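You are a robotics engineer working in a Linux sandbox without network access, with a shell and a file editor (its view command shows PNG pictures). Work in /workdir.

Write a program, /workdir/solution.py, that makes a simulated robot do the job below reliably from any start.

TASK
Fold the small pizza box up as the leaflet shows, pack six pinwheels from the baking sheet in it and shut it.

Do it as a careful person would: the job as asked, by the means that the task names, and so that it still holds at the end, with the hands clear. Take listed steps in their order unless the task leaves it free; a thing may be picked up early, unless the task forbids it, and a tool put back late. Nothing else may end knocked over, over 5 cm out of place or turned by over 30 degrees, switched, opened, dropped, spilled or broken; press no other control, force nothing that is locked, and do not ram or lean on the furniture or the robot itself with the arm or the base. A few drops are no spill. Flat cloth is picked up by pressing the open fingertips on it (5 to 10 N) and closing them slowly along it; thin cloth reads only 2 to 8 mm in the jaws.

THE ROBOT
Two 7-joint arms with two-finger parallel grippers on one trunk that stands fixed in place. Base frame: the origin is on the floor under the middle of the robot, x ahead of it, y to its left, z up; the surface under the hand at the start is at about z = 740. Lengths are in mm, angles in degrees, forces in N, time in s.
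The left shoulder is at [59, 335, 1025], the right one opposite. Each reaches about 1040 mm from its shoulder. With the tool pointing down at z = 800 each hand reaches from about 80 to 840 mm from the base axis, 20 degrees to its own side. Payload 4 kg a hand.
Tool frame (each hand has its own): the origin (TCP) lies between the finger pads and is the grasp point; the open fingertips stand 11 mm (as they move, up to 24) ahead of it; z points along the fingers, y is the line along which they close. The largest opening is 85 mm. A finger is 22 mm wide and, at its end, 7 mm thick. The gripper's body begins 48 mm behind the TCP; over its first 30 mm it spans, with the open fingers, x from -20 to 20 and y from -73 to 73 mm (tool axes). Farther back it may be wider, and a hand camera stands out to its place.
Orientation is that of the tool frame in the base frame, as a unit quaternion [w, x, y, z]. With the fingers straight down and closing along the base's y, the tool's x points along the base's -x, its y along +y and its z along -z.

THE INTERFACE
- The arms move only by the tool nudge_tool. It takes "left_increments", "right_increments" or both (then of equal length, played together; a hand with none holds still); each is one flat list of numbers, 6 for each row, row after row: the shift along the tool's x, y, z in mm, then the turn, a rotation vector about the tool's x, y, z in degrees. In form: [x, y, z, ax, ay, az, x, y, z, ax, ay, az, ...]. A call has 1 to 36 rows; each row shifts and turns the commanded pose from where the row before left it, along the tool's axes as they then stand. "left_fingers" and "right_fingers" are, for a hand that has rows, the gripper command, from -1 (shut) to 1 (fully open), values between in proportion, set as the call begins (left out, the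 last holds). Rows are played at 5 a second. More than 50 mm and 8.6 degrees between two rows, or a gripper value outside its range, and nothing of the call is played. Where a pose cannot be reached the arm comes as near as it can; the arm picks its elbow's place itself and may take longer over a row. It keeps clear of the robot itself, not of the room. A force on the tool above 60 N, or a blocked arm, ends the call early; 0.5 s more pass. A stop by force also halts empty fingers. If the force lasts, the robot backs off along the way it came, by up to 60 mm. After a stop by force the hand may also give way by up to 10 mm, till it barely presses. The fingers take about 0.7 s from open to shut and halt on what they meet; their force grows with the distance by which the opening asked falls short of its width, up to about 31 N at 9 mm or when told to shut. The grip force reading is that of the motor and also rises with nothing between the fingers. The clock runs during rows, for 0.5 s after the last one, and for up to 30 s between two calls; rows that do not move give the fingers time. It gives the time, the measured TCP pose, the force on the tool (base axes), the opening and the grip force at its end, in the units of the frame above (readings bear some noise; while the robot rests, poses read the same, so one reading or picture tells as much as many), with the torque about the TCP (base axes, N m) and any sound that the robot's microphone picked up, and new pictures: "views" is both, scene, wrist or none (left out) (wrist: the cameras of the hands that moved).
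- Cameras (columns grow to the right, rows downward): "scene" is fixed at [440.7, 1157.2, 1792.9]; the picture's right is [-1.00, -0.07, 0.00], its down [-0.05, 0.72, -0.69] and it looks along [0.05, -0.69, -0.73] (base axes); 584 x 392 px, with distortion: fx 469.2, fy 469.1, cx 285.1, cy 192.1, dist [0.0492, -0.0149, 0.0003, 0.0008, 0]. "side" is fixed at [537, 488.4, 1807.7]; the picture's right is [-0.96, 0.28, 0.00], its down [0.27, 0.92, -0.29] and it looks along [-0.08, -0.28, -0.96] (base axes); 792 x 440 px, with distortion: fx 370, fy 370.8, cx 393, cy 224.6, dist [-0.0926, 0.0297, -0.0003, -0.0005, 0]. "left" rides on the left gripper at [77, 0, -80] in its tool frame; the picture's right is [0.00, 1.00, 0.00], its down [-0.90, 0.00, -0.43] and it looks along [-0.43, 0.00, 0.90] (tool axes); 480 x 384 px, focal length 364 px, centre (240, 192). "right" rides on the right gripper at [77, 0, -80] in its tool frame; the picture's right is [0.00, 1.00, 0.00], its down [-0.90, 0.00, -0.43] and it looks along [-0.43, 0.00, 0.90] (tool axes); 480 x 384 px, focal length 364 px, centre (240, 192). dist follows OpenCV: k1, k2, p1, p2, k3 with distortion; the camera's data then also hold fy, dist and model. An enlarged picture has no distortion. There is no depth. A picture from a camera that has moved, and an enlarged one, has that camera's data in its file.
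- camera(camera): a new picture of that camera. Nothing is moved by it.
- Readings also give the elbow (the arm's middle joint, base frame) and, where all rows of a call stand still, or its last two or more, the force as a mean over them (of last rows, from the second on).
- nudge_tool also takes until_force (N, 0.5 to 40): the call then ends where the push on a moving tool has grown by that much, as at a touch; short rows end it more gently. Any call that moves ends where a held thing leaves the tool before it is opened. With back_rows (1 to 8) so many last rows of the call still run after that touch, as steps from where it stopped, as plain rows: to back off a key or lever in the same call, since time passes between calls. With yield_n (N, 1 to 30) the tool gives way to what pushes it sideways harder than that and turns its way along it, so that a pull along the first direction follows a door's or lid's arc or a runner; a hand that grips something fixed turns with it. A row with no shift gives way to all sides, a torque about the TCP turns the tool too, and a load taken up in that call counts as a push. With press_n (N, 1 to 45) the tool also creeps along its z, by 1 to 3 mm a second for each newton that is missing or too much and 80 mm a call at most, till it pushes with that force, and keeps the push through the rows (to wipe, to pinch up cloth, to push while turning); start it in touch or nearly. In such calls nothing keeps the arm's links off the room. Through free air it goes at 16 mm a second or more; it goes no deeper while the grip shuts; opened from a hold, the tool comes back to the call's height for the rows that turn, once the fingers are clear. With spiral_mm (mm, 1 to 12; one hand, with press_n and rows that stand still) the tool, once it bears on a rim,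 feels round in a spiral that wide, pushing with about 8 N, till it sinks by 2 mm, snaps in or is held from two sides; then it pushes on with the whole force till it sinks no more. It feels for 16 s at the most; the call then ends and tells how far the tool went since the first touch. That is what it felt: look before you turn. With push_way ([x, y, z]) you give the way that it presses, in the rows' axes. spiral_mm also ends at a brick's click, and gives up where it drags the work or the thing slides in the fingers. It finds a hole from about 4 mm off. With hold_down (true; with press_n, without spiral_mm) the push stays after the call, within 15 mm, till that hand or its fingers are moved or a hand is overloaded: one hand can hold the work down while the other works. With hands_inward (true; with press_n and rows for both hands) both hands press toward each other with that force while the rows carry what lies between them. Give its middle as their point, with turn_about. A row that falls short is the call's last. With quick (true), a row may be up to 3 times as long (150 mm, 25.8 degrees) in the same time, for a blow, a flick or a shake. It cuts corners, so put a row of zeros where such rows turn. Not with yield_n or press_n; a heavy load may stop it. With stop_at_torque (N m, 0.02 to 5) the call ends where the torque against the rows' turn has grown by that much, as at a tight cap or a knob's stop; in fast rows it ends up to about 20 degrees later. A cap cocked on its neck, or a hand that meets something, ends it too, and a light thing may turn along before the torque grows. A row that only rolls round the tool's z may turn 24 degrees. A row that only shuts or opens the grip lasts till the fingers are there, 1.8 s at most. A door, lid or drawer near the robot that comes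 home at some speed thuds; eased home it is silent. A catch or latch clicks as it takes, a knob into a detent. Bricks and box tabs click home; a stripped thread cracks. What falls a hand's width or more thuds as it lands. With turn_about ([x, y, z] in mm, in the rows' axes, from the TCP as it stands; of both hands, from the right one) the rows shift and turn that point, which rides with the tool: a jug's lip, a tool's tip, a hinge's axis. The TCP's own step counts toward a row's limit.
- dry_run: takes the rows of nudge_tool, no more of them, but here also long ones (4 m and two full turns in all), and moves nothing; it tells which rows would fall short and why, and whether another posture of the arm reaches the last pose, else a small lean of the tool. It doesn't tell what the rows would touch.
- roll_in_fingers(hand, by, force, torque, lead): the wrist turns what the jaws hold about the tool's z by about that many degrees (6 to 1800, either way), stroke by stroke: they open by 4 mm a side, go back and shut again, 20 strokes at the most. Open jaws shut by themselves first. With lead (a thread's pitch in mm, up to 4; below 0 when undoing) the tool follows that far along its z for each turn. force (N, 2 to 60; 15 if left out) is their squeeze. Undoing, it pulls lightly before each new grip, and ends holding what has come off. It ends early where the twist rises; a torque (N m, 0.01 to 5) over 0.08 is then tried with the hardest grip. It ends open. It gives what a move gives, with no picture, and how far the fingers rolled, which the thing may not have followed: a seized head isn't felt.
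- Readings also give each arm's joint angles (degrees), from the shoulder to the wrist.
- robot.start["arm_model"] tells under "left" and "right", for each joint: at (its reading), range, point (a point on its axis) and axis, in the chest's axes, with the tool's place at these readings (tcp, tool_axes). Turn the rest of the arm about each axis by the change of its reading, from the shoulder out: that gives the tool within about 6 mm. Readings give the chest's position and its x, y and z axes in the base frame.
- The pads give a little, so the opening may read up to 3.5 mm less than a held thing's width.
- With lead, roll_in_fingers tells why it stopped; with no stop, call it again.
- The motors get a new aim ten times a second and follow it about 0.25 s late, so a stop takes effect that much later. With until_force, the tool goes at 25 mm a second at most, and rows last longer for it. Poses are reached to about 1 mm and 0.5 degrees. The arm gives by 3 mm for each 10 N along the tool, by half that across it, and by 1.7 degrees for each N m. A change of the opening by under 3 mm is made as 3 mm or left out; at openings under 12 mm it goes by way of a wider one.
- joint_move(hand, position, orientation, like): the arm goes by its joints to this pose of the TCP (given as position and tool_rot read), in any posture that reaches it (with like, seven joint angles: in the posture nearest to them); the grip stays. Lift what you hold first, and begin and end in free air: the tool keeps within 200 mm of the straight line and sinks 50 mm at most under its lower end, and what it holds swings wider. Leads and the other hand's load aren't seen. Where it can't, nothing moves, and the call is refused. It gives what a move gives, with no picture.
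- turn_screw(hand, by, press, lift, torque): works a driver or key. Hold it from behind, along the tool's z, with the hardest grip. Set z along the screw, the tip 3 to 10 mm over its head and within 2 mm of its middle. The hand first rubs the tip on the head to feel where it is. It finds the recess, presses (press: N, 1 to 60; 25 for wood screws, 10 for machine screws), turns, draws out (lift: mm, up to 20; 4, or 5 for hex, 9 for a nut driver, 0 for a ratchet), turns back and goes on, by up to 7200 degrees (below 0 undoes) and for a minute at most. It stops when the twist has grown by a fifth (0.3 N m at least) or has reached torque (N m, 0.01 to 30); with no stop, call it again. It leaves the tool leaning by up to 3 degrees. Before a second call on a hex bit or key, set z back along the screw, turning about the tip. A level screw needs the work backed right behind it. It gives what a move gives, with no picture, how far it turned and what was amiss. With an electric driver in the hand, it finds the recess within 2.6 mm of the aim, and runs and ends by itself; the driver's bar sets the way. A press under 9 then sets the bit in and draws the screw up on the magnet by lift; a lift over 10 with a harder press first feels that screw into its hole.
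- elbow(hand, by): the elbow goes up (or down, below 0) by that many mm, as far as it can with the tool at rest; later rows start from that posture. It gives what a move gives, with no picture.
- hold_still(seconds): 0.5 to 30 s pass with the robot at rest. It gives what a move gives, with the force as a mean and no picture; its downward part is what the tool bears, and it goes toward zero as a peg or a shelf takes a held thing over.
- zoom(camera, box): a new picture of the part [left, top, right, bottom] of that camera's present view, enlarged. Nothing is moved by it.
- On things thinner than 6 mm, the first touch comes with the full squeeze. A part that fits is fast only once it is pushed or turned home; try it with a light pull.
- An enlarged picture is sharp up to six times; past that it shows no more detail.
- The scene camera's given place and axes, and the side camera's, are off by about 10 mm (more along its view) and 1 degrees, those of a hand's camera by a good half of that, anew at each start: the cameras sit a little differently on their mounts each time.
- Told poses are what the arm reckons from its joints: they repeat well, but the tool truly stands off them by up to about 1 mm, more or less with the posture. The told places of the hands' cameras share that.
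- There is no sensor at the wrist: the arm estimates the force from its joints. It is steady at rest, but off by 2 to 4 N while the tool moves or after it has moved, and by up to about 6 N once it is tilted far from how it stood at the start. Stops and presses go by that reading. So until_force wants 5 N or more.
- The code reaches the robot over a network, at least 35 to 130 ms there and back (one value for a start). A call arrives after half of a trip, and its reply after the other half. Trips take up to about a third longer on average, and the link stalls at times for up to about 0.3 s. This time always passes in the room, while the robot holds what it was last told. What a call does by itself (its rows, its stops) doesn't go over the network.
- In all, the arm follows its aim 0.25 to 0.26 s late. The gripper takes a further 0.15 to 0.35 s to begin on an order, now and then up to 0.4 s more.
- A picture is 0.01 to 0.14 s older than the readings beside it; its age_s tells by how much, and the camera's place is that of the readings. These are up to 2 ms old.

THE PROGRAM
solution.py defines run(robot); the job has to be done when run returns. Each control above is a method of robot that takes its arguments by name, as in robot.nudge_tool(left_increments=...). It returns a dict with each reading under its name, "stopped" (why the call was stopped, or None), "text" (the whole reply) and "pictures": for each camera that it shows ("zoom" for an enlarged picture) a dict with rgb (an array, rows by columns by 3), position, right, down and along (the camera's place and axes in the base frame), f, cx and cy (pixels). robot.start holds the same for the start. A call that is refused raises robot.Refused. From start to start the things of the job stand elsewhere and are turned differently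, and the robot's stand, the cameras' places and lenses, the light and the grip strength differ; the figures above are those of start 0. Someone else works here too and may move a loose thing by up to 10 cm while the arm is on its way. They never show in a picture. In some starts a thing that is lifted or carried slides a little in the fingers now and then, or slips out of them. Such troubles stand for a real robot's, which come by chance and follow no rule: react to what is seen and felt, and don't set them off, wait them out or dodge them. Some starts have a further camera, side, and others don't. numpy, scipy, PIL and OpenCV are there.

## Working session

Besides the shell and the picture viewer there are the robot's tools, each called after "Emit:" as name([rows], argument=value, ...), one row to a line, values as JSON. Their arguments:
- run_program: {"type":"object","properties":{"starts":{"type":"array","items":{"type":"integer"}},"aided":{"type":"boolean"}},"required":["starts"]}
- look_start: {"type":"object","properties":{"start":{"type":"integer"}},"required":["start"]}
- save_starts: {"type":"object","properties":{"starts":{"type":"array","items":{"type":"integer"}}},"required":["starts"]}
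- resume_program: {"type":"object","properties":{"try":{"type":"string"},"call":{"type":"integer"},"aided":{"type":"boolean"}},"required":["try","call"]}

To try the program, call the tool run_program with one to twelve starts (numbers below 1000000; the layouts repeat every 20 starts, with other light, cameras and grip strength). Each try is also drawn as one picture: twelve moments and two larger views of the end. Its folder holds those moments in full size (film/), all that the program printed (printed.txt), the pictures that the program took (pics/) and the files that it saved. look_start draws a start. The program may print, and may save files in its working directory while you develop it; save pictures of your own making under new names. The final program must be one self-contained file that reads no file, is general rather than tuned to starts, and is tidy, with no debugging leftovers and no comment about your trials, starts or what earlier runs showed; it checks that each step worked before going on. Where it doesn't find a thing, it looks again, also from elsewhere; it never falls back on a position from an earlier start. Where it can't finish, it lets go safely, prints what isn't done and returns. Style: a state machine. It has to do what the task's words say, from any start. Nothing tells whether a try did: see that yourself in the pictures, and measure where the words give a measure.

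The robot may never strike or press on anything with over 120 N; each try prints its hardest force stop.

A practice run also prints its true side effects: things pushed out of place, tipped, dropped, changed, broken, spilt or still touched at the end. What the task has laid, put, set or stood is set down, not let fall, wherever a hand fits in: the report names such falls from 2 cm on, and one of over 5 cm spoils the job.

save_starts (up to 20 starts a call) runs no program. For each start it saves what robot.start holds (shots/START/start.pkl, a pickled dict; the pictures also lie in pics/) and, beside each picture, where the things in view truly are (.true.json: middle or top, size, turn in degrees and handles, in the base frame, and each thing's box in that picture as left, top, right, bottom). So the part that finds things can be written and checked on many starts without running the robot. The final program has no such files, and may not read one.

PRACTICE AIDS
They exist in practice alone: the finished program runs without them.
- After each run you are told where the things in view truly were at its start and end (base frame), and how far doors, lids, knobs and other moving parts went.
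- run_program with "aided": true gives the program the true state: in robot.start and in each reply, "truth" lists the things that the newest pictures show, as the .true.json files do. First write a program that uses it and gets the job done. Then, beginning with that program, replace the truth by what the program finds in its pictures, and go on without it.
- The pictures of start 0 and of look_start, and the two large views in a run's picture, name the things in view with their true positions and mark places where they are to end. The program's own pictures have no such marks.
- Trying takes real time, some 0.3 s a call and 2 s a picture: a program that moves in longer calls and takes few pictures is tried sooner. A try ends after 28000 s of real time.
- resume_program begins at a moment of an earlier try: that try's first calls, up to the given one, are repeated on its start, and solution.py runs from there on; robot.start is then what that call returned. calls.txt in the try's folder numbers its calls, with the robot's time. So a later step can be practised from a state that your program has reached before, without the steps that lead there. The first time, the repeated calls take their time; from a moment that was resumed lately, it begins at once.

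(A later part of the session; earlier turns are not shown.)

View /tmp/scenes0.png

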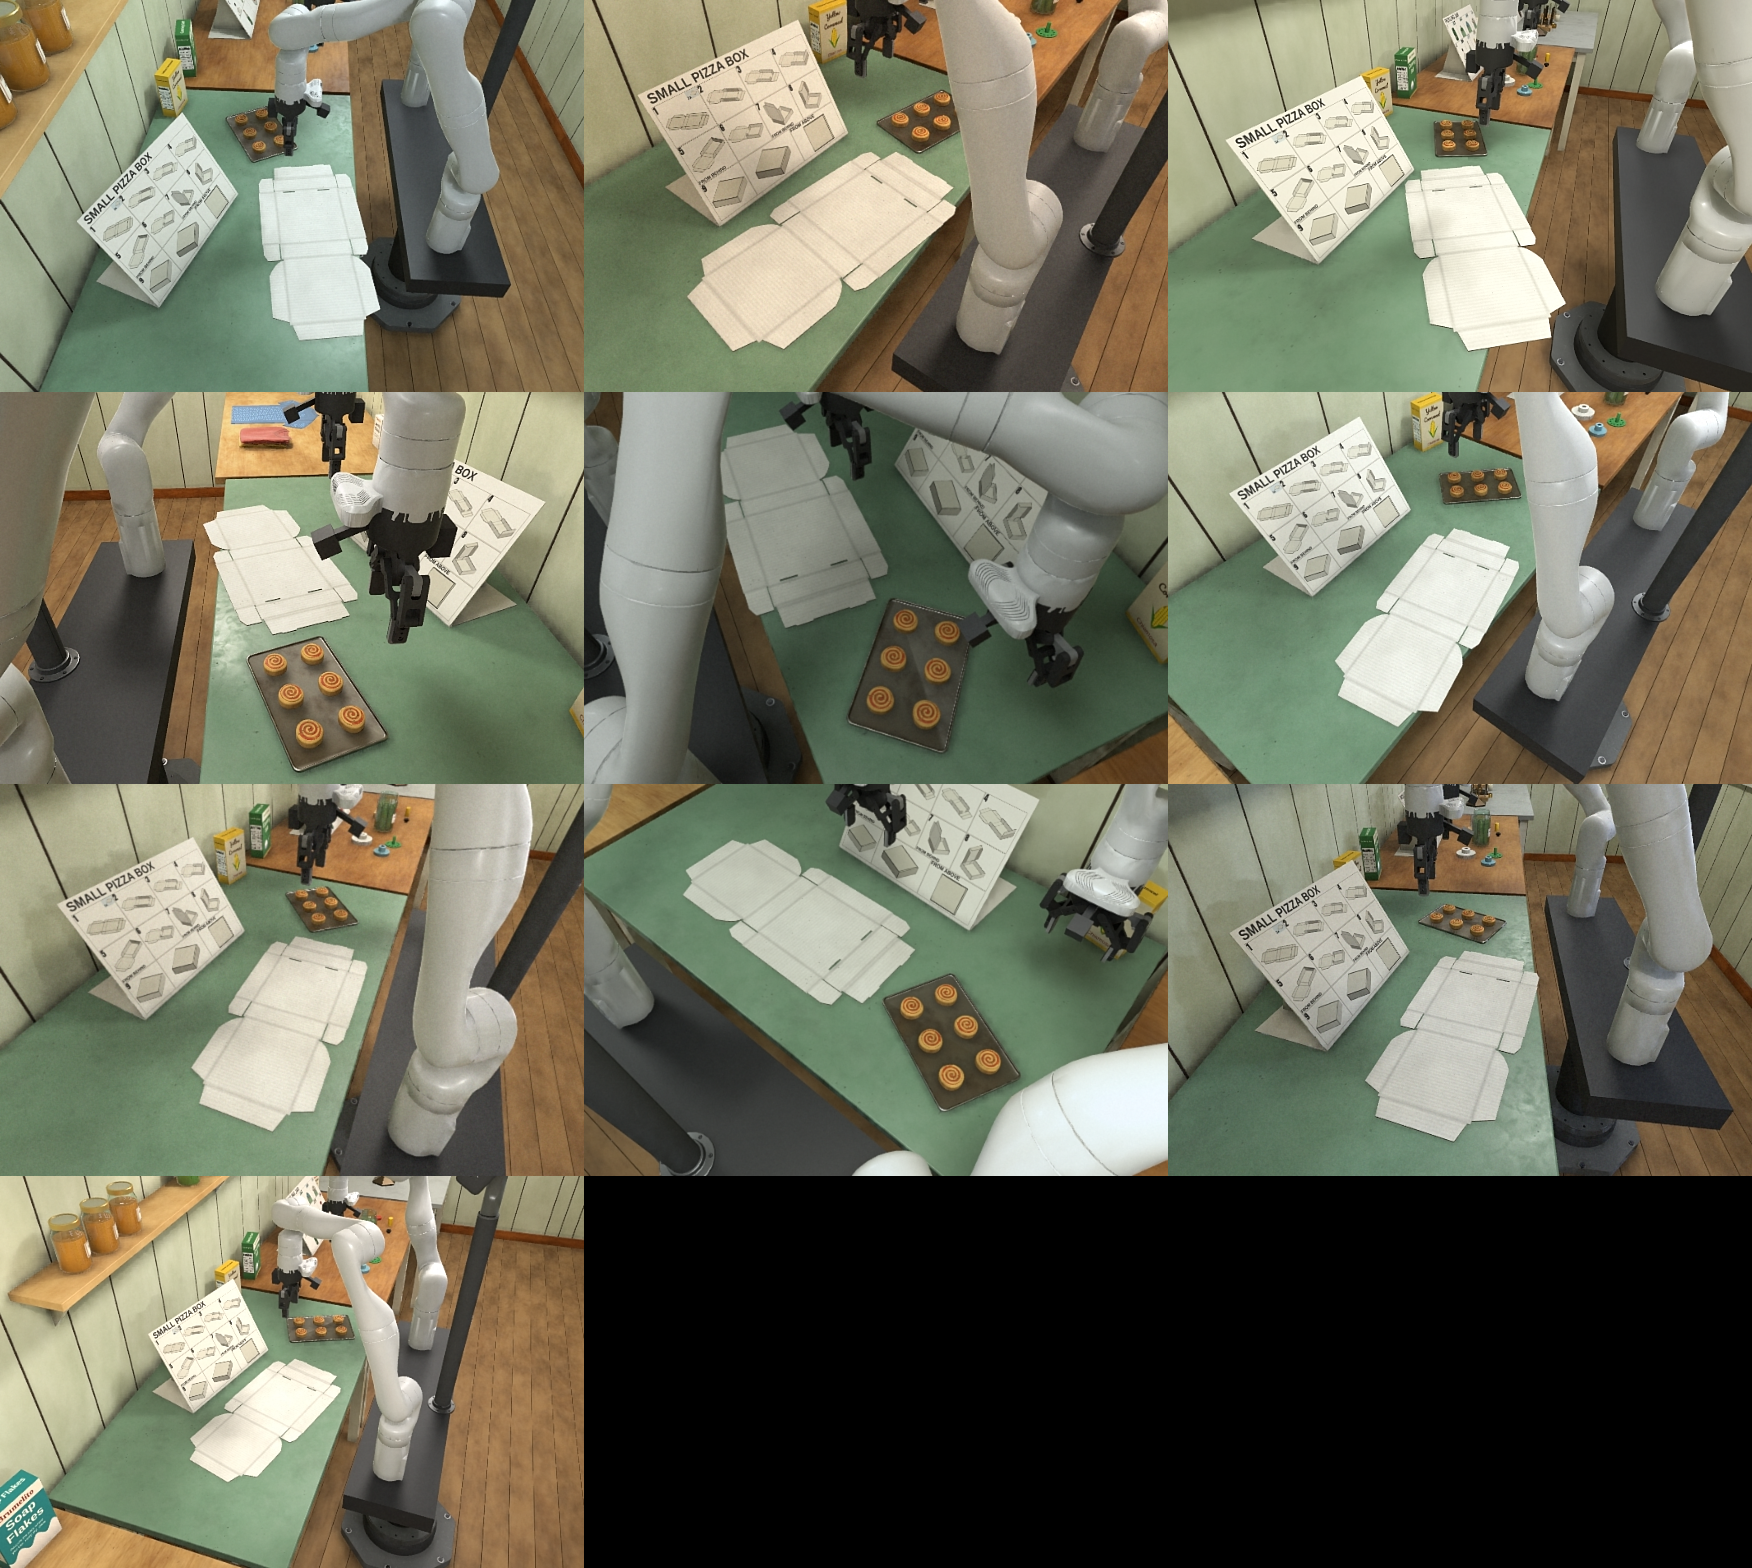

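View /tmp/scenes1.png

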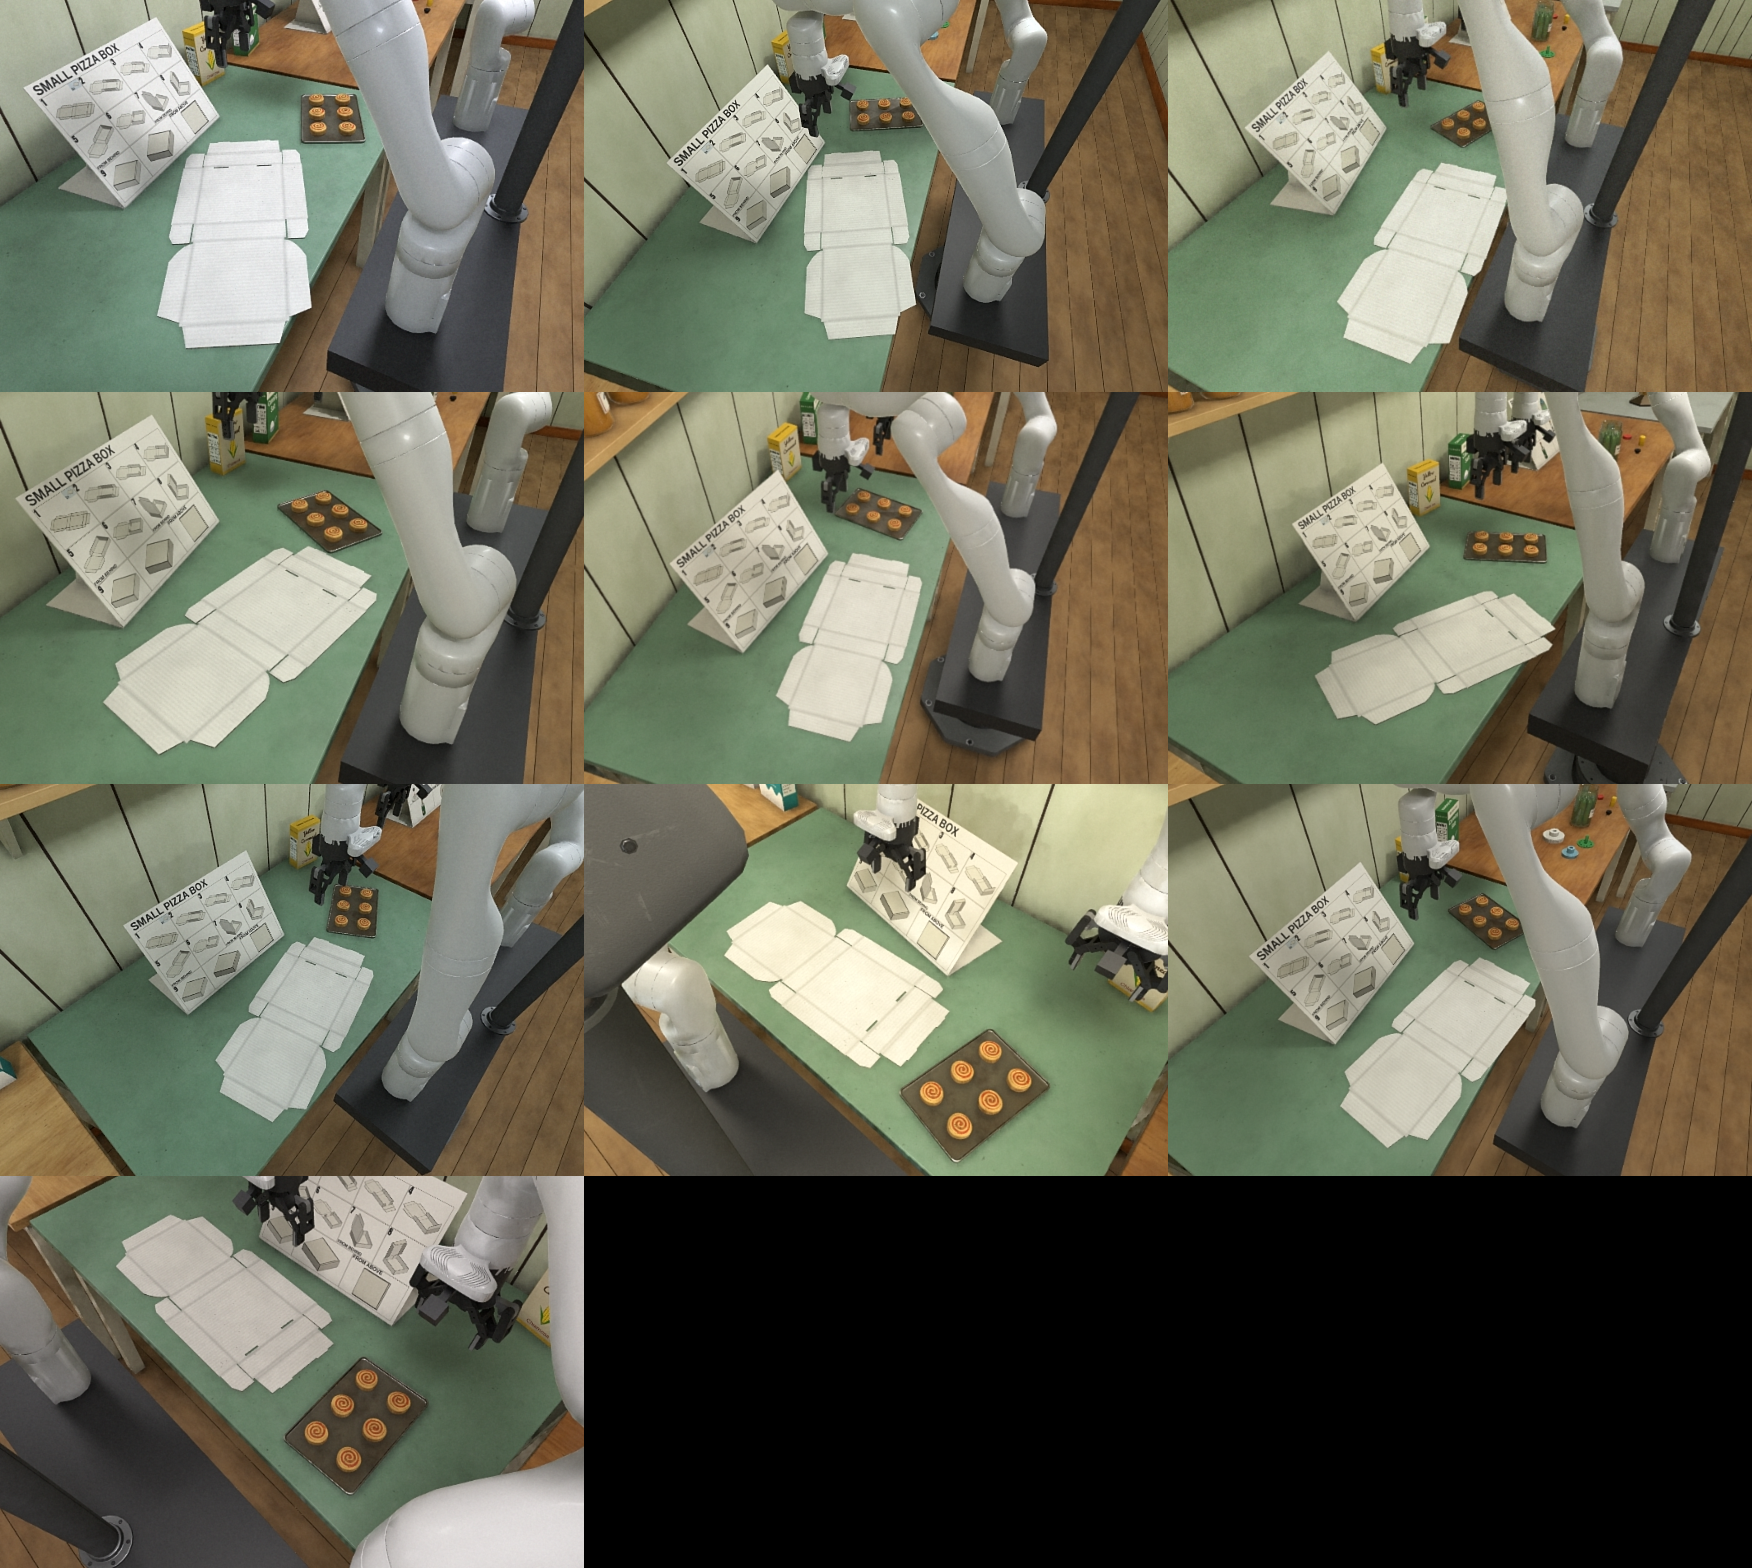

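```bash
cd /workdir; python3 -c "
import json,glob,pickle
import numpy as np
for i in range(20):
    T={}
    pw=[]
    for f in glob.glob(f'shots/{i}/pics/*.true.json'):
        for t in json.load(open(f))['things']:
            if t['name']=='pinwheel':
                if t['centre'] not in [p['centre'] for p in pw]: pw.append(t)
            else: T[t['name']]=t
    b=T['small pizza box']
    d=pickle.load(open(f'shots/{i}/start.pkl','rb'))
    print(i,b['centre'],b['size'],b['yaw'],len(pw),np.mean([p['centre'] for p in pw],0).round(),pw[0]['size'],list(d['pictures']),d['left_position'],d['right_position'],d['chest position'])
    if i in(1,3,7,17,19): print([ (k,v) for k,v in T.items()])
"

```

```text
0 [429.0, 259.0, 741.0] [193.0, 203.0, 3.0] 9.0 6 [ 610. -103.  755.] [45.0, 44.0, 23.0] ['scene', 'right', 'left', 'side'] [492.3, 229.1, 996.9] [422.7, -181.6, 1071.2] [-0.1, 0.1, 1024.8]
1 [393.0, 225.0, 741.0] [193.0, 203.0, 3.0] -10.0 6 [ 442. -164.  755.] [45.0, 44.0, 23.0] ['scene', 'right', 'left', 'side'] [444.0, 119.6, 1044.7] [501.7, -209.3, 1057.1] [-0.1, 0.0, 1024.9]
[('small pizza box', {'name': 'small pizza box', 'centre': [393.0, 225.0, 741.0], 'size': [193.0, 203.0, 3.0], 'yaw': -10.0, 'tilt': 0, 'foot_top_z': [740.0, 743.0], 'box': [224, 0, 465, 158]}), ('small pizza box inside', {'name': 'small pizza box inside', 'top': [394.0, 226.0, 743.0], 'size': [166.0, 166.0], 'yaw': -10.0}), ('small pizza box right front ear', {'name': 'small pizza box right front ear', 'centre': [490.0, 78.0, 741.0], 'handles': [[482.0, 56.0, 741.0]], 'moves': 'turns', 'axis': [-0.98, 0.18, 0.0], 'pivot': [496.0, 106.0, 741.0], 'now': -0.0, 'shut_open': [90.0, 0.0], 'box': [168, 120, 227, 167]}), ('small pizza box front wall', {'name': 'small pizza box front wall', 'centre':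 [371.0, 100.0, 741.0], 'moves': 'turns', 'axis': [-0.98, 0.18, 0.0], 'pivot': [375.0, 125.0, 741.0], 'now': -0.0, 'shut_open': [90.0, 0.0], 'box': [178, 0, 245, 127]}), ('small pizza box wall top', {'name': 'small pizza box wall top', 'centre': [366.0, 73.0, 741.0], 'moves': 'turns', 'axis': [-0.98, 0.18, 0.0], 'pivot': [367.0, 76.0, 741.0], 'now': -0.0, 'shut_open': [90.0, 0.0], 'box': [173, 0, 192, 116]}), ('small pizza box right side', {'name': 'small pizza box right side', 'centre': [513.0, 203.0, 741.0], 'moves': 'turns', 'axis': [-0.18, -0.98, 0.0], 'pivot': [488.0, 208.0, 741.0], 'now': 0.0, 'shut_open': [90.0, 0.0], 'box': [219, 127, 399, 196]}), ('small pizza box inner wall', {'name': 'small pizza box inner wall', 'centre': [361.0, 46.0, 741.0], 'handles': [[358.0, 30.0, 741.0]], 'moves': 'turns', 'axis': [-0.98, 0.18, 0.0], 'pivot': [365.0, 70.0, 741.0], 'now': 0.0, 'shut_open': [90.0, 0.0], 'box': [126, 0, 185, 115]}), ('baking sheet', {'name': 'baking sheet', 'centre': [442.0, -163.0, 744.0], 'size': [170.0, 260.0, 8.0], 'yaw': 164.0, 'tilt': 0, 'foot_top_z': [740.0, 748.0], 'box': [0, 24, 97, 200]}), ('pizza box leaflet', {'name': 'pizza box leaflet', 'centre': [698.0, 222.0, 873.0], 'size': [420.0, 193.0, 265.0], 'yaw': -94.0, 'tilt': 0, 'foot_top_z': [740.0, 1005.0], 'box': [123, 222, 480, 384]}), ('small pizza box left front ear', {'name': 'small pizza box left front ear', 'centre': [252.0, 121.0, 741.0], 'handles': [[257.0, 97.0, 741.0]], 'moves': 'turns', 'axis': [-0.98, 0.18, 0.0], 'pivot': [256.0, 150.0, 741.0], 'now': -0.0, 'shut_open': [90.0, 0.0]})]
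2 [546.0, 216.0, 741.0] [193.0, 203.0, 3.0] 30.0 6 [ 688. -162.  755.] [45.0, 44.0, 23.0] ['scene', 'right', 'left', 'side'] [500.5, 210.9, 1016.0] [496.4, -220.9, 1063.3] [0.1, 0.1, 1024.7]
3 [400.0, 273.0, 741.0] [193.0, 203.0, 3.0] 16.0 6 [ 428. -110.  755.] [45.0, 44.0, 23.0] ['scene', 'right', 'left', 'side'] [497.8, 218.7, 1045.2] [497.7, -218.6, 1029.9] [-0.1, 0.0, 1024.7]
[('small pizza box', {'name': 'small pizza box', 'centre': [400.0, 273.0, 741.0], 'size': [193.0, 203.0, 3.0], 'yaw': 16.0, 'tilt': 0, 'foot_top_z': [740.0, 743.0], 'box': [185, 0, 418, 130]}), ('small pizza box inside', {'name': 'small pizza box inside', 'top': [399.0, 275.0, 743.0], 'size': [166.0, 166.0], 'yaw': 16.0}), ('small pizza box right front ear', {'name': 'small pizza box right front ear', 'centre': [551.0, 183.0, 741.0], 'handles': [[553.0, 160.0, 741.0]], 'moves': 'turns', 'axis': [-0.96, -0.27, 0.0], 'pivot': [543.0, 212.0, 741.0], 'now': -0.0, 'shut_open': [90.0, 0.0], 'box': [174, 131, 239, 178]}), ('baking sheet', {'name': 'baking sheet', 'centre': [428.0, -110.0, 744.0], 'size': [170.0, 260.0, 8.0], 'yaw': 17.0, 'tilt': 0, 'foot_top_z': [740.0, 748.0], 'box': [0, 0, 56, 101]}), ('small pizza box right side', {'name': 'small pizza box right side', 'centre': [516.0, 306.0, 741.0], 'moves': 'turns', 'axis': [0.27, -0.96, 0.0], 'pivot': [493.0, 299.0, 741.0], 'now': 0.0, 'shut_open': [90.0, 0.0], 'box': [226, 77, 419, 170]}), ('small pizza box front wall', {'name': 'small pizza box front wall', 'centre': [434.0, 152.0, 741.0], 'moves': 'turns', 'axis': [-0.96, -0.27, 0.0], 'pivot': [427.0, 176.0, 741.0], 'now': -0.0, 'shut_open': [90.0, 0.0], 'box': [130, 0, 224, 143]}), ('small pizza box wall top', {'name': 'small pizza box wall top', 'centre': [441.0, 125.0, 741.0], 'moves': 'turns',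 'axis': [-0.96, -0.27, 0.0], 'pivot': [440.0, 128.0, 741.0], 'now': -0.0, 'shut_open': [90.0, 0.0], 'box': [122, 0, 179, 141]}), ('small pizza box inner wall', {'name': 'small pizza box inner wall', 'centre': [449.0, 99.0, 741.0], 'handles': [[453.0, 83.0, 741.0]], 'moves': 'turns', 'axis': [-0.96, -0.27, 0.0], 'pivot': [442.0, 122.0, 741.0], 'now': 0.0, 'shut_open': [90.0, 0.0], 'box': [65, 0, 173, 149]}), ('pizza box leaflet', {'name': 'pizza box leaflet', 'centre': [766.0, 277.0, 873.0], 'size': [420.0, 193.0, 265.0], 'yaw': -71.0, 'tilt': 0, 'foot_top_z': [740.0, 1005.0], 'box': [104, 203, 480, 384]}), ('small pizza box left front ear', {'name': 'small pizza box left front ear', 'centre': [318.0, 118.0, 741.0], 'handles': [[333.0, 99.0, 741.0]], 'moves': 'turns', 'axis': [-0.96, -0.27, 0.0], 'pivot': [309.0, 146.0, 741.0], 'now': -0.0, 'shut_open': [90.0, 0.0]})]
4 [378.0, 111.0, 741.0] [193.0, 203.0, 3.0] -3.0 6 [ 456. -261.  755.] [45.0, 44.0, 23.0] ['scene', 'right', 'left', 'side'] [459.3, 28.4, 993.2] [515.5, -380.2, 977.3] [-0.0, 0.0, 1024.8]
5 [393.0, 239.0, 741.0] [193.0, 203.0, 3.0] 10.0 6 [ 579. -170.  755.] [45.0, 44.0, 23.0] ['scene', 'right', 'left', 'side'] [448.1, 101.4, 1067.6] [412.3, -203.8, 1075.8] [-0.1, -0.1, 1025.0]
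6 [376.0, 48.0, 741.0] [193.0, 203.0, 3.0] 1.0 6 [ 454. -343.  755.] [45.0, 44.0, 23.0] ['scene', 'right', 'left', 'side'] [375.0, 14.2, 1047.2] [470.7, -498.0, 1046.5] [-0.0, -0.1, 1024.9]
7 [453.0, 176.0, 741.0] [193.0, 203.0, 3.0] 0.0 6 [ 409. -205.  755.] [45.0, 44.0, 23.0] ['scene', 'right', 'left', 'side'] [534.5, 97.8, 1007.3] [550.7, -314.0, 992.2] [-0.1, -0.1, 1024.6]
[('small pizza box', {'name': 'small pizza box', 'centre': [453.0, 176.0, 741.0], 'size': [193.0, 203.0, 3.0], 'yaw': 0.0, 'tilt': 0, 'foot_top_z': [740.0, 743.0], 'box': [212, 0, 459, 120]}), ('small pizza box inside', {'name': 'small pizza box inside', 'top': [453.0, 178.0, 743.0], 'size': [166.0, 166.0], 'yaw': 0.0}), ('small pizza box right front ear', {'name': 'small pizza box right front ear', 'centre': [574.0, 48.0, 741.0], 'handles': [[569.0, 26.0, 741.0]], 'moves': 'turns', 'axis': [-1.0, 0.01, 0.0], 'pivot': [575.0, 78.0, 741.0], 'now': -0.0, 'shut_open': [90.0, 0.0], 'box': [154, 121, 219, 165]}), ('small pizza box right side', {'name': 'small pizza box right side', 'centre': [575.0, 176.0, 741.0], 'moves': 'turns', 'axis': [-0.01, -1.0, 0.0], 'pivot': [550.0, 176.0, 741.0], 'now': 0.0, 'shut_open': [90.0, 0.0], 'box': [217, 119, 428, 168]}), ('small pizza box front wall', {'name': 'small pizza box front wall', 'centre': [453.0, 50.0, 741.0], 'moves': 'turns', 'axis': [-1.0, 0.01, 0.0], 'pivot': [453.0, 75.0, 741.0], 'now': -0.0, 'shut_open': [90.0, 0.0], 'box': [152, 0, 215, 120]}), ('small pizza box wall top', {'name': 'small pizza box wall top', 'centre': [452.0, 22.0, 741.0], 'moves': 'turns', 'axis': [-1.0, 0.01, 0.0], 'pivot': [452.0, 26.0, 741.0], 'now': -0.0, 'shut_open': [90.0, 0.0], 'box': [144, 0, 161, 115]}), ('small pizza box inner wall', {'name': 'small pizza box inner wall',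 'centre': [452.0, -5.0, 741.0], 'handles': [[452.0, -21.0, 741.0]], 'moves': 'turns', 'axis': [-1.0, 0.01, 0.0], 'pivot': [452.0, 19.0, 741.0], 'now': 0.0, 'shut_open': [90.0, 0.0], 'box': [86, 0, 155, 115]}), ('pizza box leaflet', {'name': 'pizza box leaflet', 'centre': [775.0, 113.0, 873.0], 'size': [420.0, 193.0, 265.0], 'yaw': -94.0, 'tilt': 0, 'foot_top_z': [740.0, 1005.0], 'box': [43, 226, 467, 384]}), ('baking sheet', {'name': 'baking sheet', 'centre': [409.0, -205.0, 744.0], 'size': [170.0, 260.0, 8.0], 'yaw': 153.0, 'tilt': 0, 'foot_top_z': [740.0, 748.0], 'box': [0, 0, 22, 99]}), ('box of yellow cornmeal', {'name': 'box of yellow cornmeal', 'centre': [835.0, -330.0, 825.0], 'size': [110.0, 50.0, 170.0], 'yaw': -100.0, 'tilt': 0, 'foot_top_z': [740.0, 910.0]})]
8 [402.0, 193.0, 741.0] [193.0, 203.0, 3.0] -13.0 6 [ 468. -203.  755.] [45.0, 44.0, 23.0] ['scene', 'right', 'left', 'side'] [515.7, 168.8, 1036.9] [532.5, -331.4, 1003.3] [0.0, 0.1, 1024.8]
9 [456.0, 140.0, 741.0] [193.0, 203.0, 3.0] -16.0 6 [ 455. -301.  755.] [45.0, 44.0, 23.0] ['scene', 'right', 'left', 'side'] [454.4, 72.0, 1070.7] [457.6, -482.3, 1064.4] [0.1, -0.0, 1024.8]
10 [487.0, 183.0, 741.0] [193.0, 203.0, 3.0] 28.0 6 [ 418. -205.  755.] [45.0, 44.0, 23.0] ['scene', 'right', 'left', 'side'] [537.6, 76.6, 1020.8] [457.8, -293.0, 1025.9] [0.1, 0.1, 1024.9]
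11 [442.0, 171.0, 741.0] [193.0, 203.0, 3.0] 20.0 6 [ 460. -242.  755.] [45.0, 44.0, 23.0] ['scene', 'right', 'left', 'side'] [526.4, 135.1, 1001.7] [535.5, -403.3, 1029.1] [0.0, -0.1, 1024.7]
12 [331.0, 171.0, 741.0] [193.0, 203.0, 3.0] 4.0 6 [ 433. -275.  755.] [45.0, 44.0, 23.0] ['scene', 'right', 'left', 'side'] [453.0, 80.4, 1036.6] [541.2, -496.5, 999.4] [-0.1, 0.1, 1025.0]
13 [397.0, 183.0, 741.0] [193.0, 203.0, 3.0] -15.0 6 [ 435. -172.  755.] [45.0, 44.0, 23.0] ['scene', 'right', 'left', 'side'] [538.4, 71.2, 1065.8] [521.6, -330.0, 1012.4] [-0.1, 0.3, 1024.9]
14 [420.0, 247.0, 741.0] [193.0, 203.0, 3.0] 2.0 6 [ 497. -163.  755.] [45.0, 44.0, 23.0] ['scene', 'right', 'left', 'side'] [523.5, 144.9, 1033.7] [502.0, -208.2, 983.1] [0.0, -0.1, 1024.8]
15 [395.0, 308.0, 741.0] [193.0, 203.0, 3.0] -28.0 6 [ 510. -130.  755.] [45.0, 44.0, 23.0] ['scene', 'right', 'left', 'side'] [437.1, 140.9, 1079.9] [504.6, -202.2, 999.7] [-0.0, 0.1, 1024.9]
16 [397.0, 259.0, 741.0] [193.0, 203.0, 3.0] 13.0 6 [ 508. -119.  755.] [45.0, 44.0, 23.0] ['scene', 'right', 'left', 'side'] [415.6, 197.0, 1074.7] [501.2, -210.7, 1049.3] [0.0, 0.1, 1025.0]
17 [401.0, 255.0, 741.0] [193.0, 203.0, 3.0] 2.0 6 [377. -94. 755.] [45.0, 44.0, 23.0] ['scene', 'right', 'left', 'side'] [544.8, 273.9, 980.7] [514.4, -173.3, 1041.3] [0.1, -0.0, 1024.9]
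[('small pizza box', {'name': 'small pizza box', 'centre': [401.0, 255.0, 741.0], 'size': [193.0, 203.0, 3.0], 'yaw': 2.0, 'tilt': 0, 'foot_top_z': [740.0, 743.0], 'box': [78, 0, 349, 65]}), ('small pizza box inside', {'name': 'small pizza box inside', 'top': [401.0, 256.0, 743.0], 'size': [166.0, 166.0], 'yaw': 2.0}), ('pizza box leaflet', {'name': 'pizza box leaflet', 'centre': [712.0, 305.0, 873.0], 'size': [420.0, 193.0, 265.0], 'yaw': -101.0, 'tilt': 0, 'foot_top_z': [740.0, 1005.0], 'box': [0, 156, 480, 384]}), ('small pizza box right side', {'name': 'small pizza box right side', 'centre': [522.0, 258.0, 741.0], 'moves': 'turns', 'axis': [0.03, -1.0, 0.0], 'pivot': [497.0, 258.0, 741.0], 'now': 0.0, 'shut_open': [90.0, 0.0], 'box': [94, 55, 341, 123]}), ('small pizza box right back ear', {'name': 'small pizza box right back ear', 'centre': [518.0, 384.0, 741.0], 'handles': [[513.0, 405.0, 741.0]], 'moves': 'turns', 'axis': [1.0, 0.03, 0.0], 'pivot': [519.0, 357.0, 741.0], 'now': 0.0, 'shut_open': [90.0, 0.0], 'box': [335, 57, 410, 114]}), ('small pizza box right front ear', {'name': 'small pizza box right front ear', 'centre': [526.0, 131.0, 741.0], 'handles': [[522.0, 108.0, 741.0]], 'moves': 'turns', 'axis': [-1.0, -0.03, 0.0], 'pivot': [526.0, 160.0, 741.0], 'now': -0.0, 'shut_open': [90.0, 0.0], 'box': [21, 67, 105, 123]}), ('small pizza box back wall', {'name': 'small pizza box back wall', 'centre': [397.0, 381.0, 741.0], 'moves': 'turns', 'axis': [1.0, 0.03, 0.0], 'pivot': [397.0, 356.0, 741.0], 'now': -0.0, 'shut_open': [90.0, 0.0], 'box': [344, 0, 414, 55]}), ('small pizza box front wall', {'name': 'small pizza box front wall', 'centre': [405.0, 128.0, 741.0], 'moves': 'turns', 'axis': [-1.0, -0.03, 0.0], 'pivot': [404.0, 153.0, 741.0], 'now': -0.0, 'shut_open':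 [90.0, 0.0], 'box': [12, 0, 90, 67]}), ('small pizza box wall top', {'name': 'small pizza box wall top', 'centre': [406.0, 100.0, 741.0], 'moves': 'turns', 'axis': [-1.0, -0.03, 0.0], 'pivot': [406.0, 104.0, 741.0], 'now': -0.0, 'shut_open': [90.0, 0.0], 'box': [3, 0, 28, 62]}), ('small pizza box right lid wing', {'name': 'small pizza box right lid wing', 'centre': [504.0, 509.0, 741.0], 'handles': [[517.0, 520.0, 741.0]], 'moves': 'turns', 'axis': [0.03, -1.0, 0.0], 'pivot': [485.0, 505.0, 741.0], 'now': 0.0, 'shut_open': [90.0, 0.0], 'box': [414, 45, 480, 98]})]
18 [377.0, 213.0, 741.0] [193.0, 203.0, 3.0] -7.0 6 [ 505. -180.  755.] [45.0, 44.0, 23.0] ['scene', 'right', 'left', 'side'] [516.4, 168.0, 1033.7] [514.1, -359.3, 973.3] [0.1, -0.0, 1024.8]
19 [440.0, 217.0, 741.0] [193.0, 203.0, 3.0] -1.0 6 [ 424. -147.  755.] [45.0, 44.0, 23.0] ['scene', 'right', 'left', 'side'] [517.4, 166.1, 974.2] [504.9, -201.5, 1032.5] [-0.0, -0.1, 1024.6]
[('small pizza box', {'name': 'small pizza box', 'centre': [440.0, 217.0, 741.0], 'size': [193.0, 203.0, 3.0], 'yaw': -1.0, 'tilt': 0, 'foot_top_z': [740.0, 743.0], 'box': [170, 0, 448, 138]}), ('small pizza box inside', {'name': 'small pizza box inside', 'top': [440.0, 219.0, 743.0], 'size': [166.0, 166.0], 'yaw': -1.0}), ('small pizza box right side', {'name': 'small pizza box right side', 'centre': [561.0, 215.0, 741.0], 'moves': 'turns', 'axis': [-0.02, -1.0, 0.0], 'pivot': [536.0, 215.0, 741.0], 'now': 0.0, 'shut_open': [90.0, 0.0], 'box': [180, 133, 413, 189]}), ('small pizza box right front ear', {'name': 'small pizza box right front ear', 'centre': [558.0, 88.0, 741.0], 'handles': [[554.0, 65.0, 741.0]], 'moves': 'turns', 'axis': [-1.0, 0.02, 0.0], 'pivot': [560.0, 117.0, 741.0], 'now': -0.0, 'shut_open': [90.0, 0.0], 'box':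 [111, 134, 184, 184]}), ('small pizza box front wall', {'name': 'small pizza box front wall', 'centre': [437.0, 91.0, 741.0], 'moves': 'turns', 'axis': [-1.0, 0.02, 0.0], 'pivot': [438.0, 116.0, 741.0], 'now': -0.0, 'shut_open': [90.0, 0.0], 'box': [103, 0, 177, 134]}), ('pizza box leaflet', {'name': 'pizza box leaflet', 'centre': [739.0, 168.0, 873.0], 'size': [420.0, 193.0, 265.0], 'yaw': -87.0, 'tilt': 0, 'foot_top_z': [740.0, 1005.0], 'box': [4, 233, 480, 384]}), ('small pizza box wall top', {'name': 'small pizza box wall top', 'centre': [437.0, 63.0, 741.0], 'moves': 'turns', 'axis': [-1.0, 0.02, 0.0], 'pivot': [437.0, 67.0, 741.0], 'now': -0.0, 'shut_open': [90.0, 0.0], 'box': [93, 0, 119, 128]}), ('small pizza box inner wall', {'name': 'small pizza box inner wall', 'centre': [436.0, 36.0, 741.0], 'handles': [[436.0, 20.0, 741.0]], 'moves': 'turns', 'axis': [-1.0, 0.02, 0.0], 'pivot': [437.0, 60.0, 741.0], 'now': 0.0, 'shut_open': [90.0, 0.0], 'box': [29, 0, 111, 128]}), ('small pizza box right back ear', {'name': 'small pizza box right back ear', 'centre': [563.0, 341.0, 741.0], 'handles': [[559.0, 362.0, 741.0]], 'moves': 'turns', 'axis': [1.0, -0.02, 0.0], 'pivot': [563.0, 313.0, 741.0], 'now': 0.0, 'shut_open': [90.0, 0.0], 'box': [401, 140, 478, 188]}), ('small pizza box back wall', {'name': 'small pizza box back wall', 'centre': [442.0, 344.0, 741.0], 'moves': 'turns', 'axis': [1.0, -0.02, 0.0], 'pivot': [442.0, 319.0, 741.0], 'now': -0.0, 'shut_open': [90.0, 0.0], 'box': [417, 0, 480, 138]})]
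```

```bash
cd /workdir; cat > solution.py <<'E'
import numpy as np
from PIL import Image
def run(robot):
    r=robot.zoom(camera='scene',box=[15,10,225,210])
    print(r['text'])
    for i,b in enumerate([[20,15,130,125],[110,10,220,120],[50,90,160,200],[120,60,230,170]]):
        r=robot.zoom(camera='scene',box=b)
E
```

```text
(no output)
```

Emit:
run_program(starts=[10])

```text
start 10: the program ran to its end; ended at 0 s after 5 calls; force stops 0; side effects: none; picture: runs/002_start10/film.png
truly, at the start (base frame, mm): small pizza box middle [487.0, 183.0, 741.0], turned 28.0 degrees; pinwheel middle [350.0, -148.0, 755.0], turned 4.0 degrees; small pizza box inside top [486.0, 184.0, 743.0], turned 28.0 degrees; pinwheel middle [416.0, -294.0, 755.0], turned 69.0 degrees; pinwheel middle [454.0, -189.0, 755.0], turned 15.0 degrees; pinwheel middle [421.0, -116.0, 755.0], turned 122.0 degrees; pinwheel middle [487.0, -262.0, 755.0], turned 125.0 degrees; pinwheel middle [383.0, -221.0, 755.0], turned -152.0 degrees; small pizza box front wall middle [547.0, 72.0, 741.0], turned to -0.0 degrees (shut 90.0, open 0.0); small pizza box wall top middle [560.0, 47.0, 741.0], turned to -0.0 degrees (shut 90.0, open 0.0); small pizza box inner wall middle [573.0, 23.0, 741.0], turned to 0.0 degrees (shut 90.0, open 0.0); baking sheet middle [418.0, -205.0, 744.0], turned 24.0 degrees; small pizza box left front ear middle [441.0, 13.0, 741.0], turned to -0.0 degrees (shut 90.0, open 0.0); small pizza box right front ear middle [654.0, 128.0, 741.0], turned to -0.0 degrees (shut 90.0, open 0.0); small pizza box left side middle [380.0, 125.0, 741.0], turned to 0.0 degrees (shut 90.0, open 0.0); pizza box leaflet middle [799.0, 135.0, 873.0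], turned -87.0 degrees
truly, at the end (base frame, mm): small pizza box middle [487.0, 183.0, 741.0], turned 28.0 degrees; pinwheel middle [350.0, -148.0, 755.0], turned 4.0 degrees; small pizza box inside top [486.0, 184.0, 743.0], turned 28.0 degrees; pinwheel middle [416.0, -294.0, 755.0], turned 69.0 degrees; pinwheel middle [454.0, -189.0, 755.0], turned 15.0 degrees; pinwheel middle [421.0, -116.0, 755.0], turned 122.0 degrees; pinwheel middle [487.0, -262.0, 755.0], turned 125.0 degrees; pinwheel middle [383.0, -221.0, 755.0], turned -152.0 degrees; small pizza box front wall middle [547.0, 72.0, 741.0], turned to -0.0 degrees (shut 90.0, open 0.0); small pizza box wall top middle [560.0, 47.0, 741.0], turned to -0.0 degrees (shut 90.0, open 0.0); small pizza box inner wall middle [573.0, 23.0, 741.0], turned to 0.0 degrees (shut 90.0, open 0.0); baking sheet middle [418.0, -205.0, 744.0], turned 24.0 degrees; small pizza box left front ear middle [441.0, 13.0, 741.0], turned to -0.0 degrees (shut 90.0, open 0.0); small pizza box right front ear middle [654.0, 128.0, 741.0], turned to -0.0 degrees (shut 90.0, open 0.0); small pizza box left side middle [380.0, 125.0, 741.0], turned to 0.0 degrees (shut 90.0, open 0.0); pizza box leaflet middle [799.0, 135.0, 873.0], turned -87.0 degrees
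truly, parts that move: small pizza box front wall turns from 90 (shut) to 0 (open) degrees: -0 at the start, -0 to -0 on the way, -0 at the end; small pizza box wall top turns from 90 (shut) to 0 (open) degrees: -0 at the start, -0 to -0 on the way, -0 at the end; small pizza box inner wall turns from 90 (shut) to 0 (open) degrees: 0 at the start, 0 to 0 on the way, 0 at the end; small pizza box left front ear turns from 90 (shut) to 0 (open) degrees: -0 at the start, -0 to -0 on the way, -0 at the end; small pizza box right front ear turns from 90 (shut) to 0 (open) degrees: -0 at the start, -0 to -0 on the way, -0 at the end; small pizza box left side turns from 90 (shut) to 0 (open) degrees: 0 at the start, 0 to 0 on the way, 0 at the end
1.97 times; it has an f, cx and cy of its own
```

```bash
cd /workdir; ls -R runs | head -50; cat runs/002_start10/calls.txt; python3 -c "
from PIL import Image
import glob
for f in sorted(glob.glob('runs/002_start10/pics/*.png')): print(f,Image.open(f).size)"
```

```text
runs:
002_start10

runs/002_start10:
calls.txt
film
film.png
pics
printed.txt
solution.py

runs/002_start10/film:
00_0s.png
01_0s.png
02_0s.png
03_0s.png
04_0s.png
05_0s.png
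06_0s.png
07_0s.png
08_0s.png
09_0s.png
10_0s.png
11_0s.png

runs/002_start10/pics:
000_left.json
000_left.png
000_right.json
000_right.png
000_scene.json
000_scene.png
000_side.json
000_side.png
001_zoom.json
001_zoom.png
002_zoom.json
002_zoom.png
003_zoom.json
003_zoom.png
004_zoom.json
004_zoom.png
005_zoom.json
005_zoom.png
1 0.1 s zoom
2 0.1 s zoom
3 0.2 s zoom
4 0.3 s zoom
5 0.3 s zoom
runs/002_start10/pics/000_left.png (480, 384)
runs/002_start10/pics/000_right.png (480, 384)
runs/002_start10/pics/000_scene.png (584, 392)
runs/002_start10/pics/000_side.png (792, 440)
runs/002_start10/pics/001_zoom.png (584, 391)
runs/002_start10/pics/002_zoom.png (584, 391)
runs/002_start10/pics/003_zoom.png (584, 391)
runs/002_start10/pics/004_zoom.png (584, 391)
runs/002_start10/pics/005_zoom.png (584, 391)
```

View /workdir/runs/002_start10/film.png

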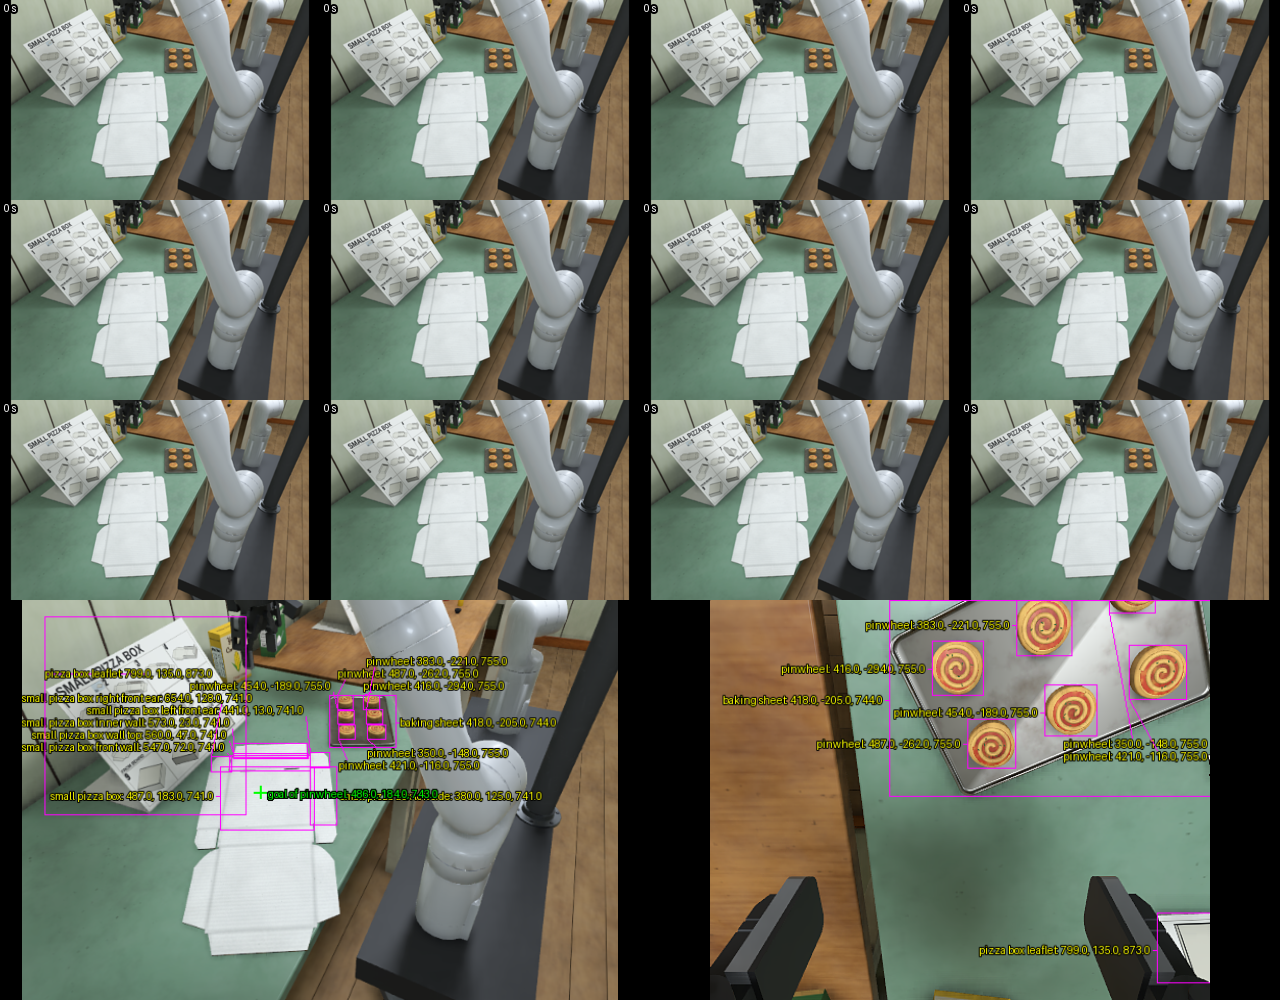

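```bash
cd /workdir; python3 -c "
from PIL import Image
W=Image.new('RGB',(584*2,391*2))
for j in range(4): W.paste(Image.open(f'runs/002_start10/pics/00{j+2}_zoom.png'),((j%2)*584,(j//2)*391))
W=W.resize((584*3,391*3),Image.LANCZOS)
W.save('/tmp/a.png')"
```

```text
(no output)
```

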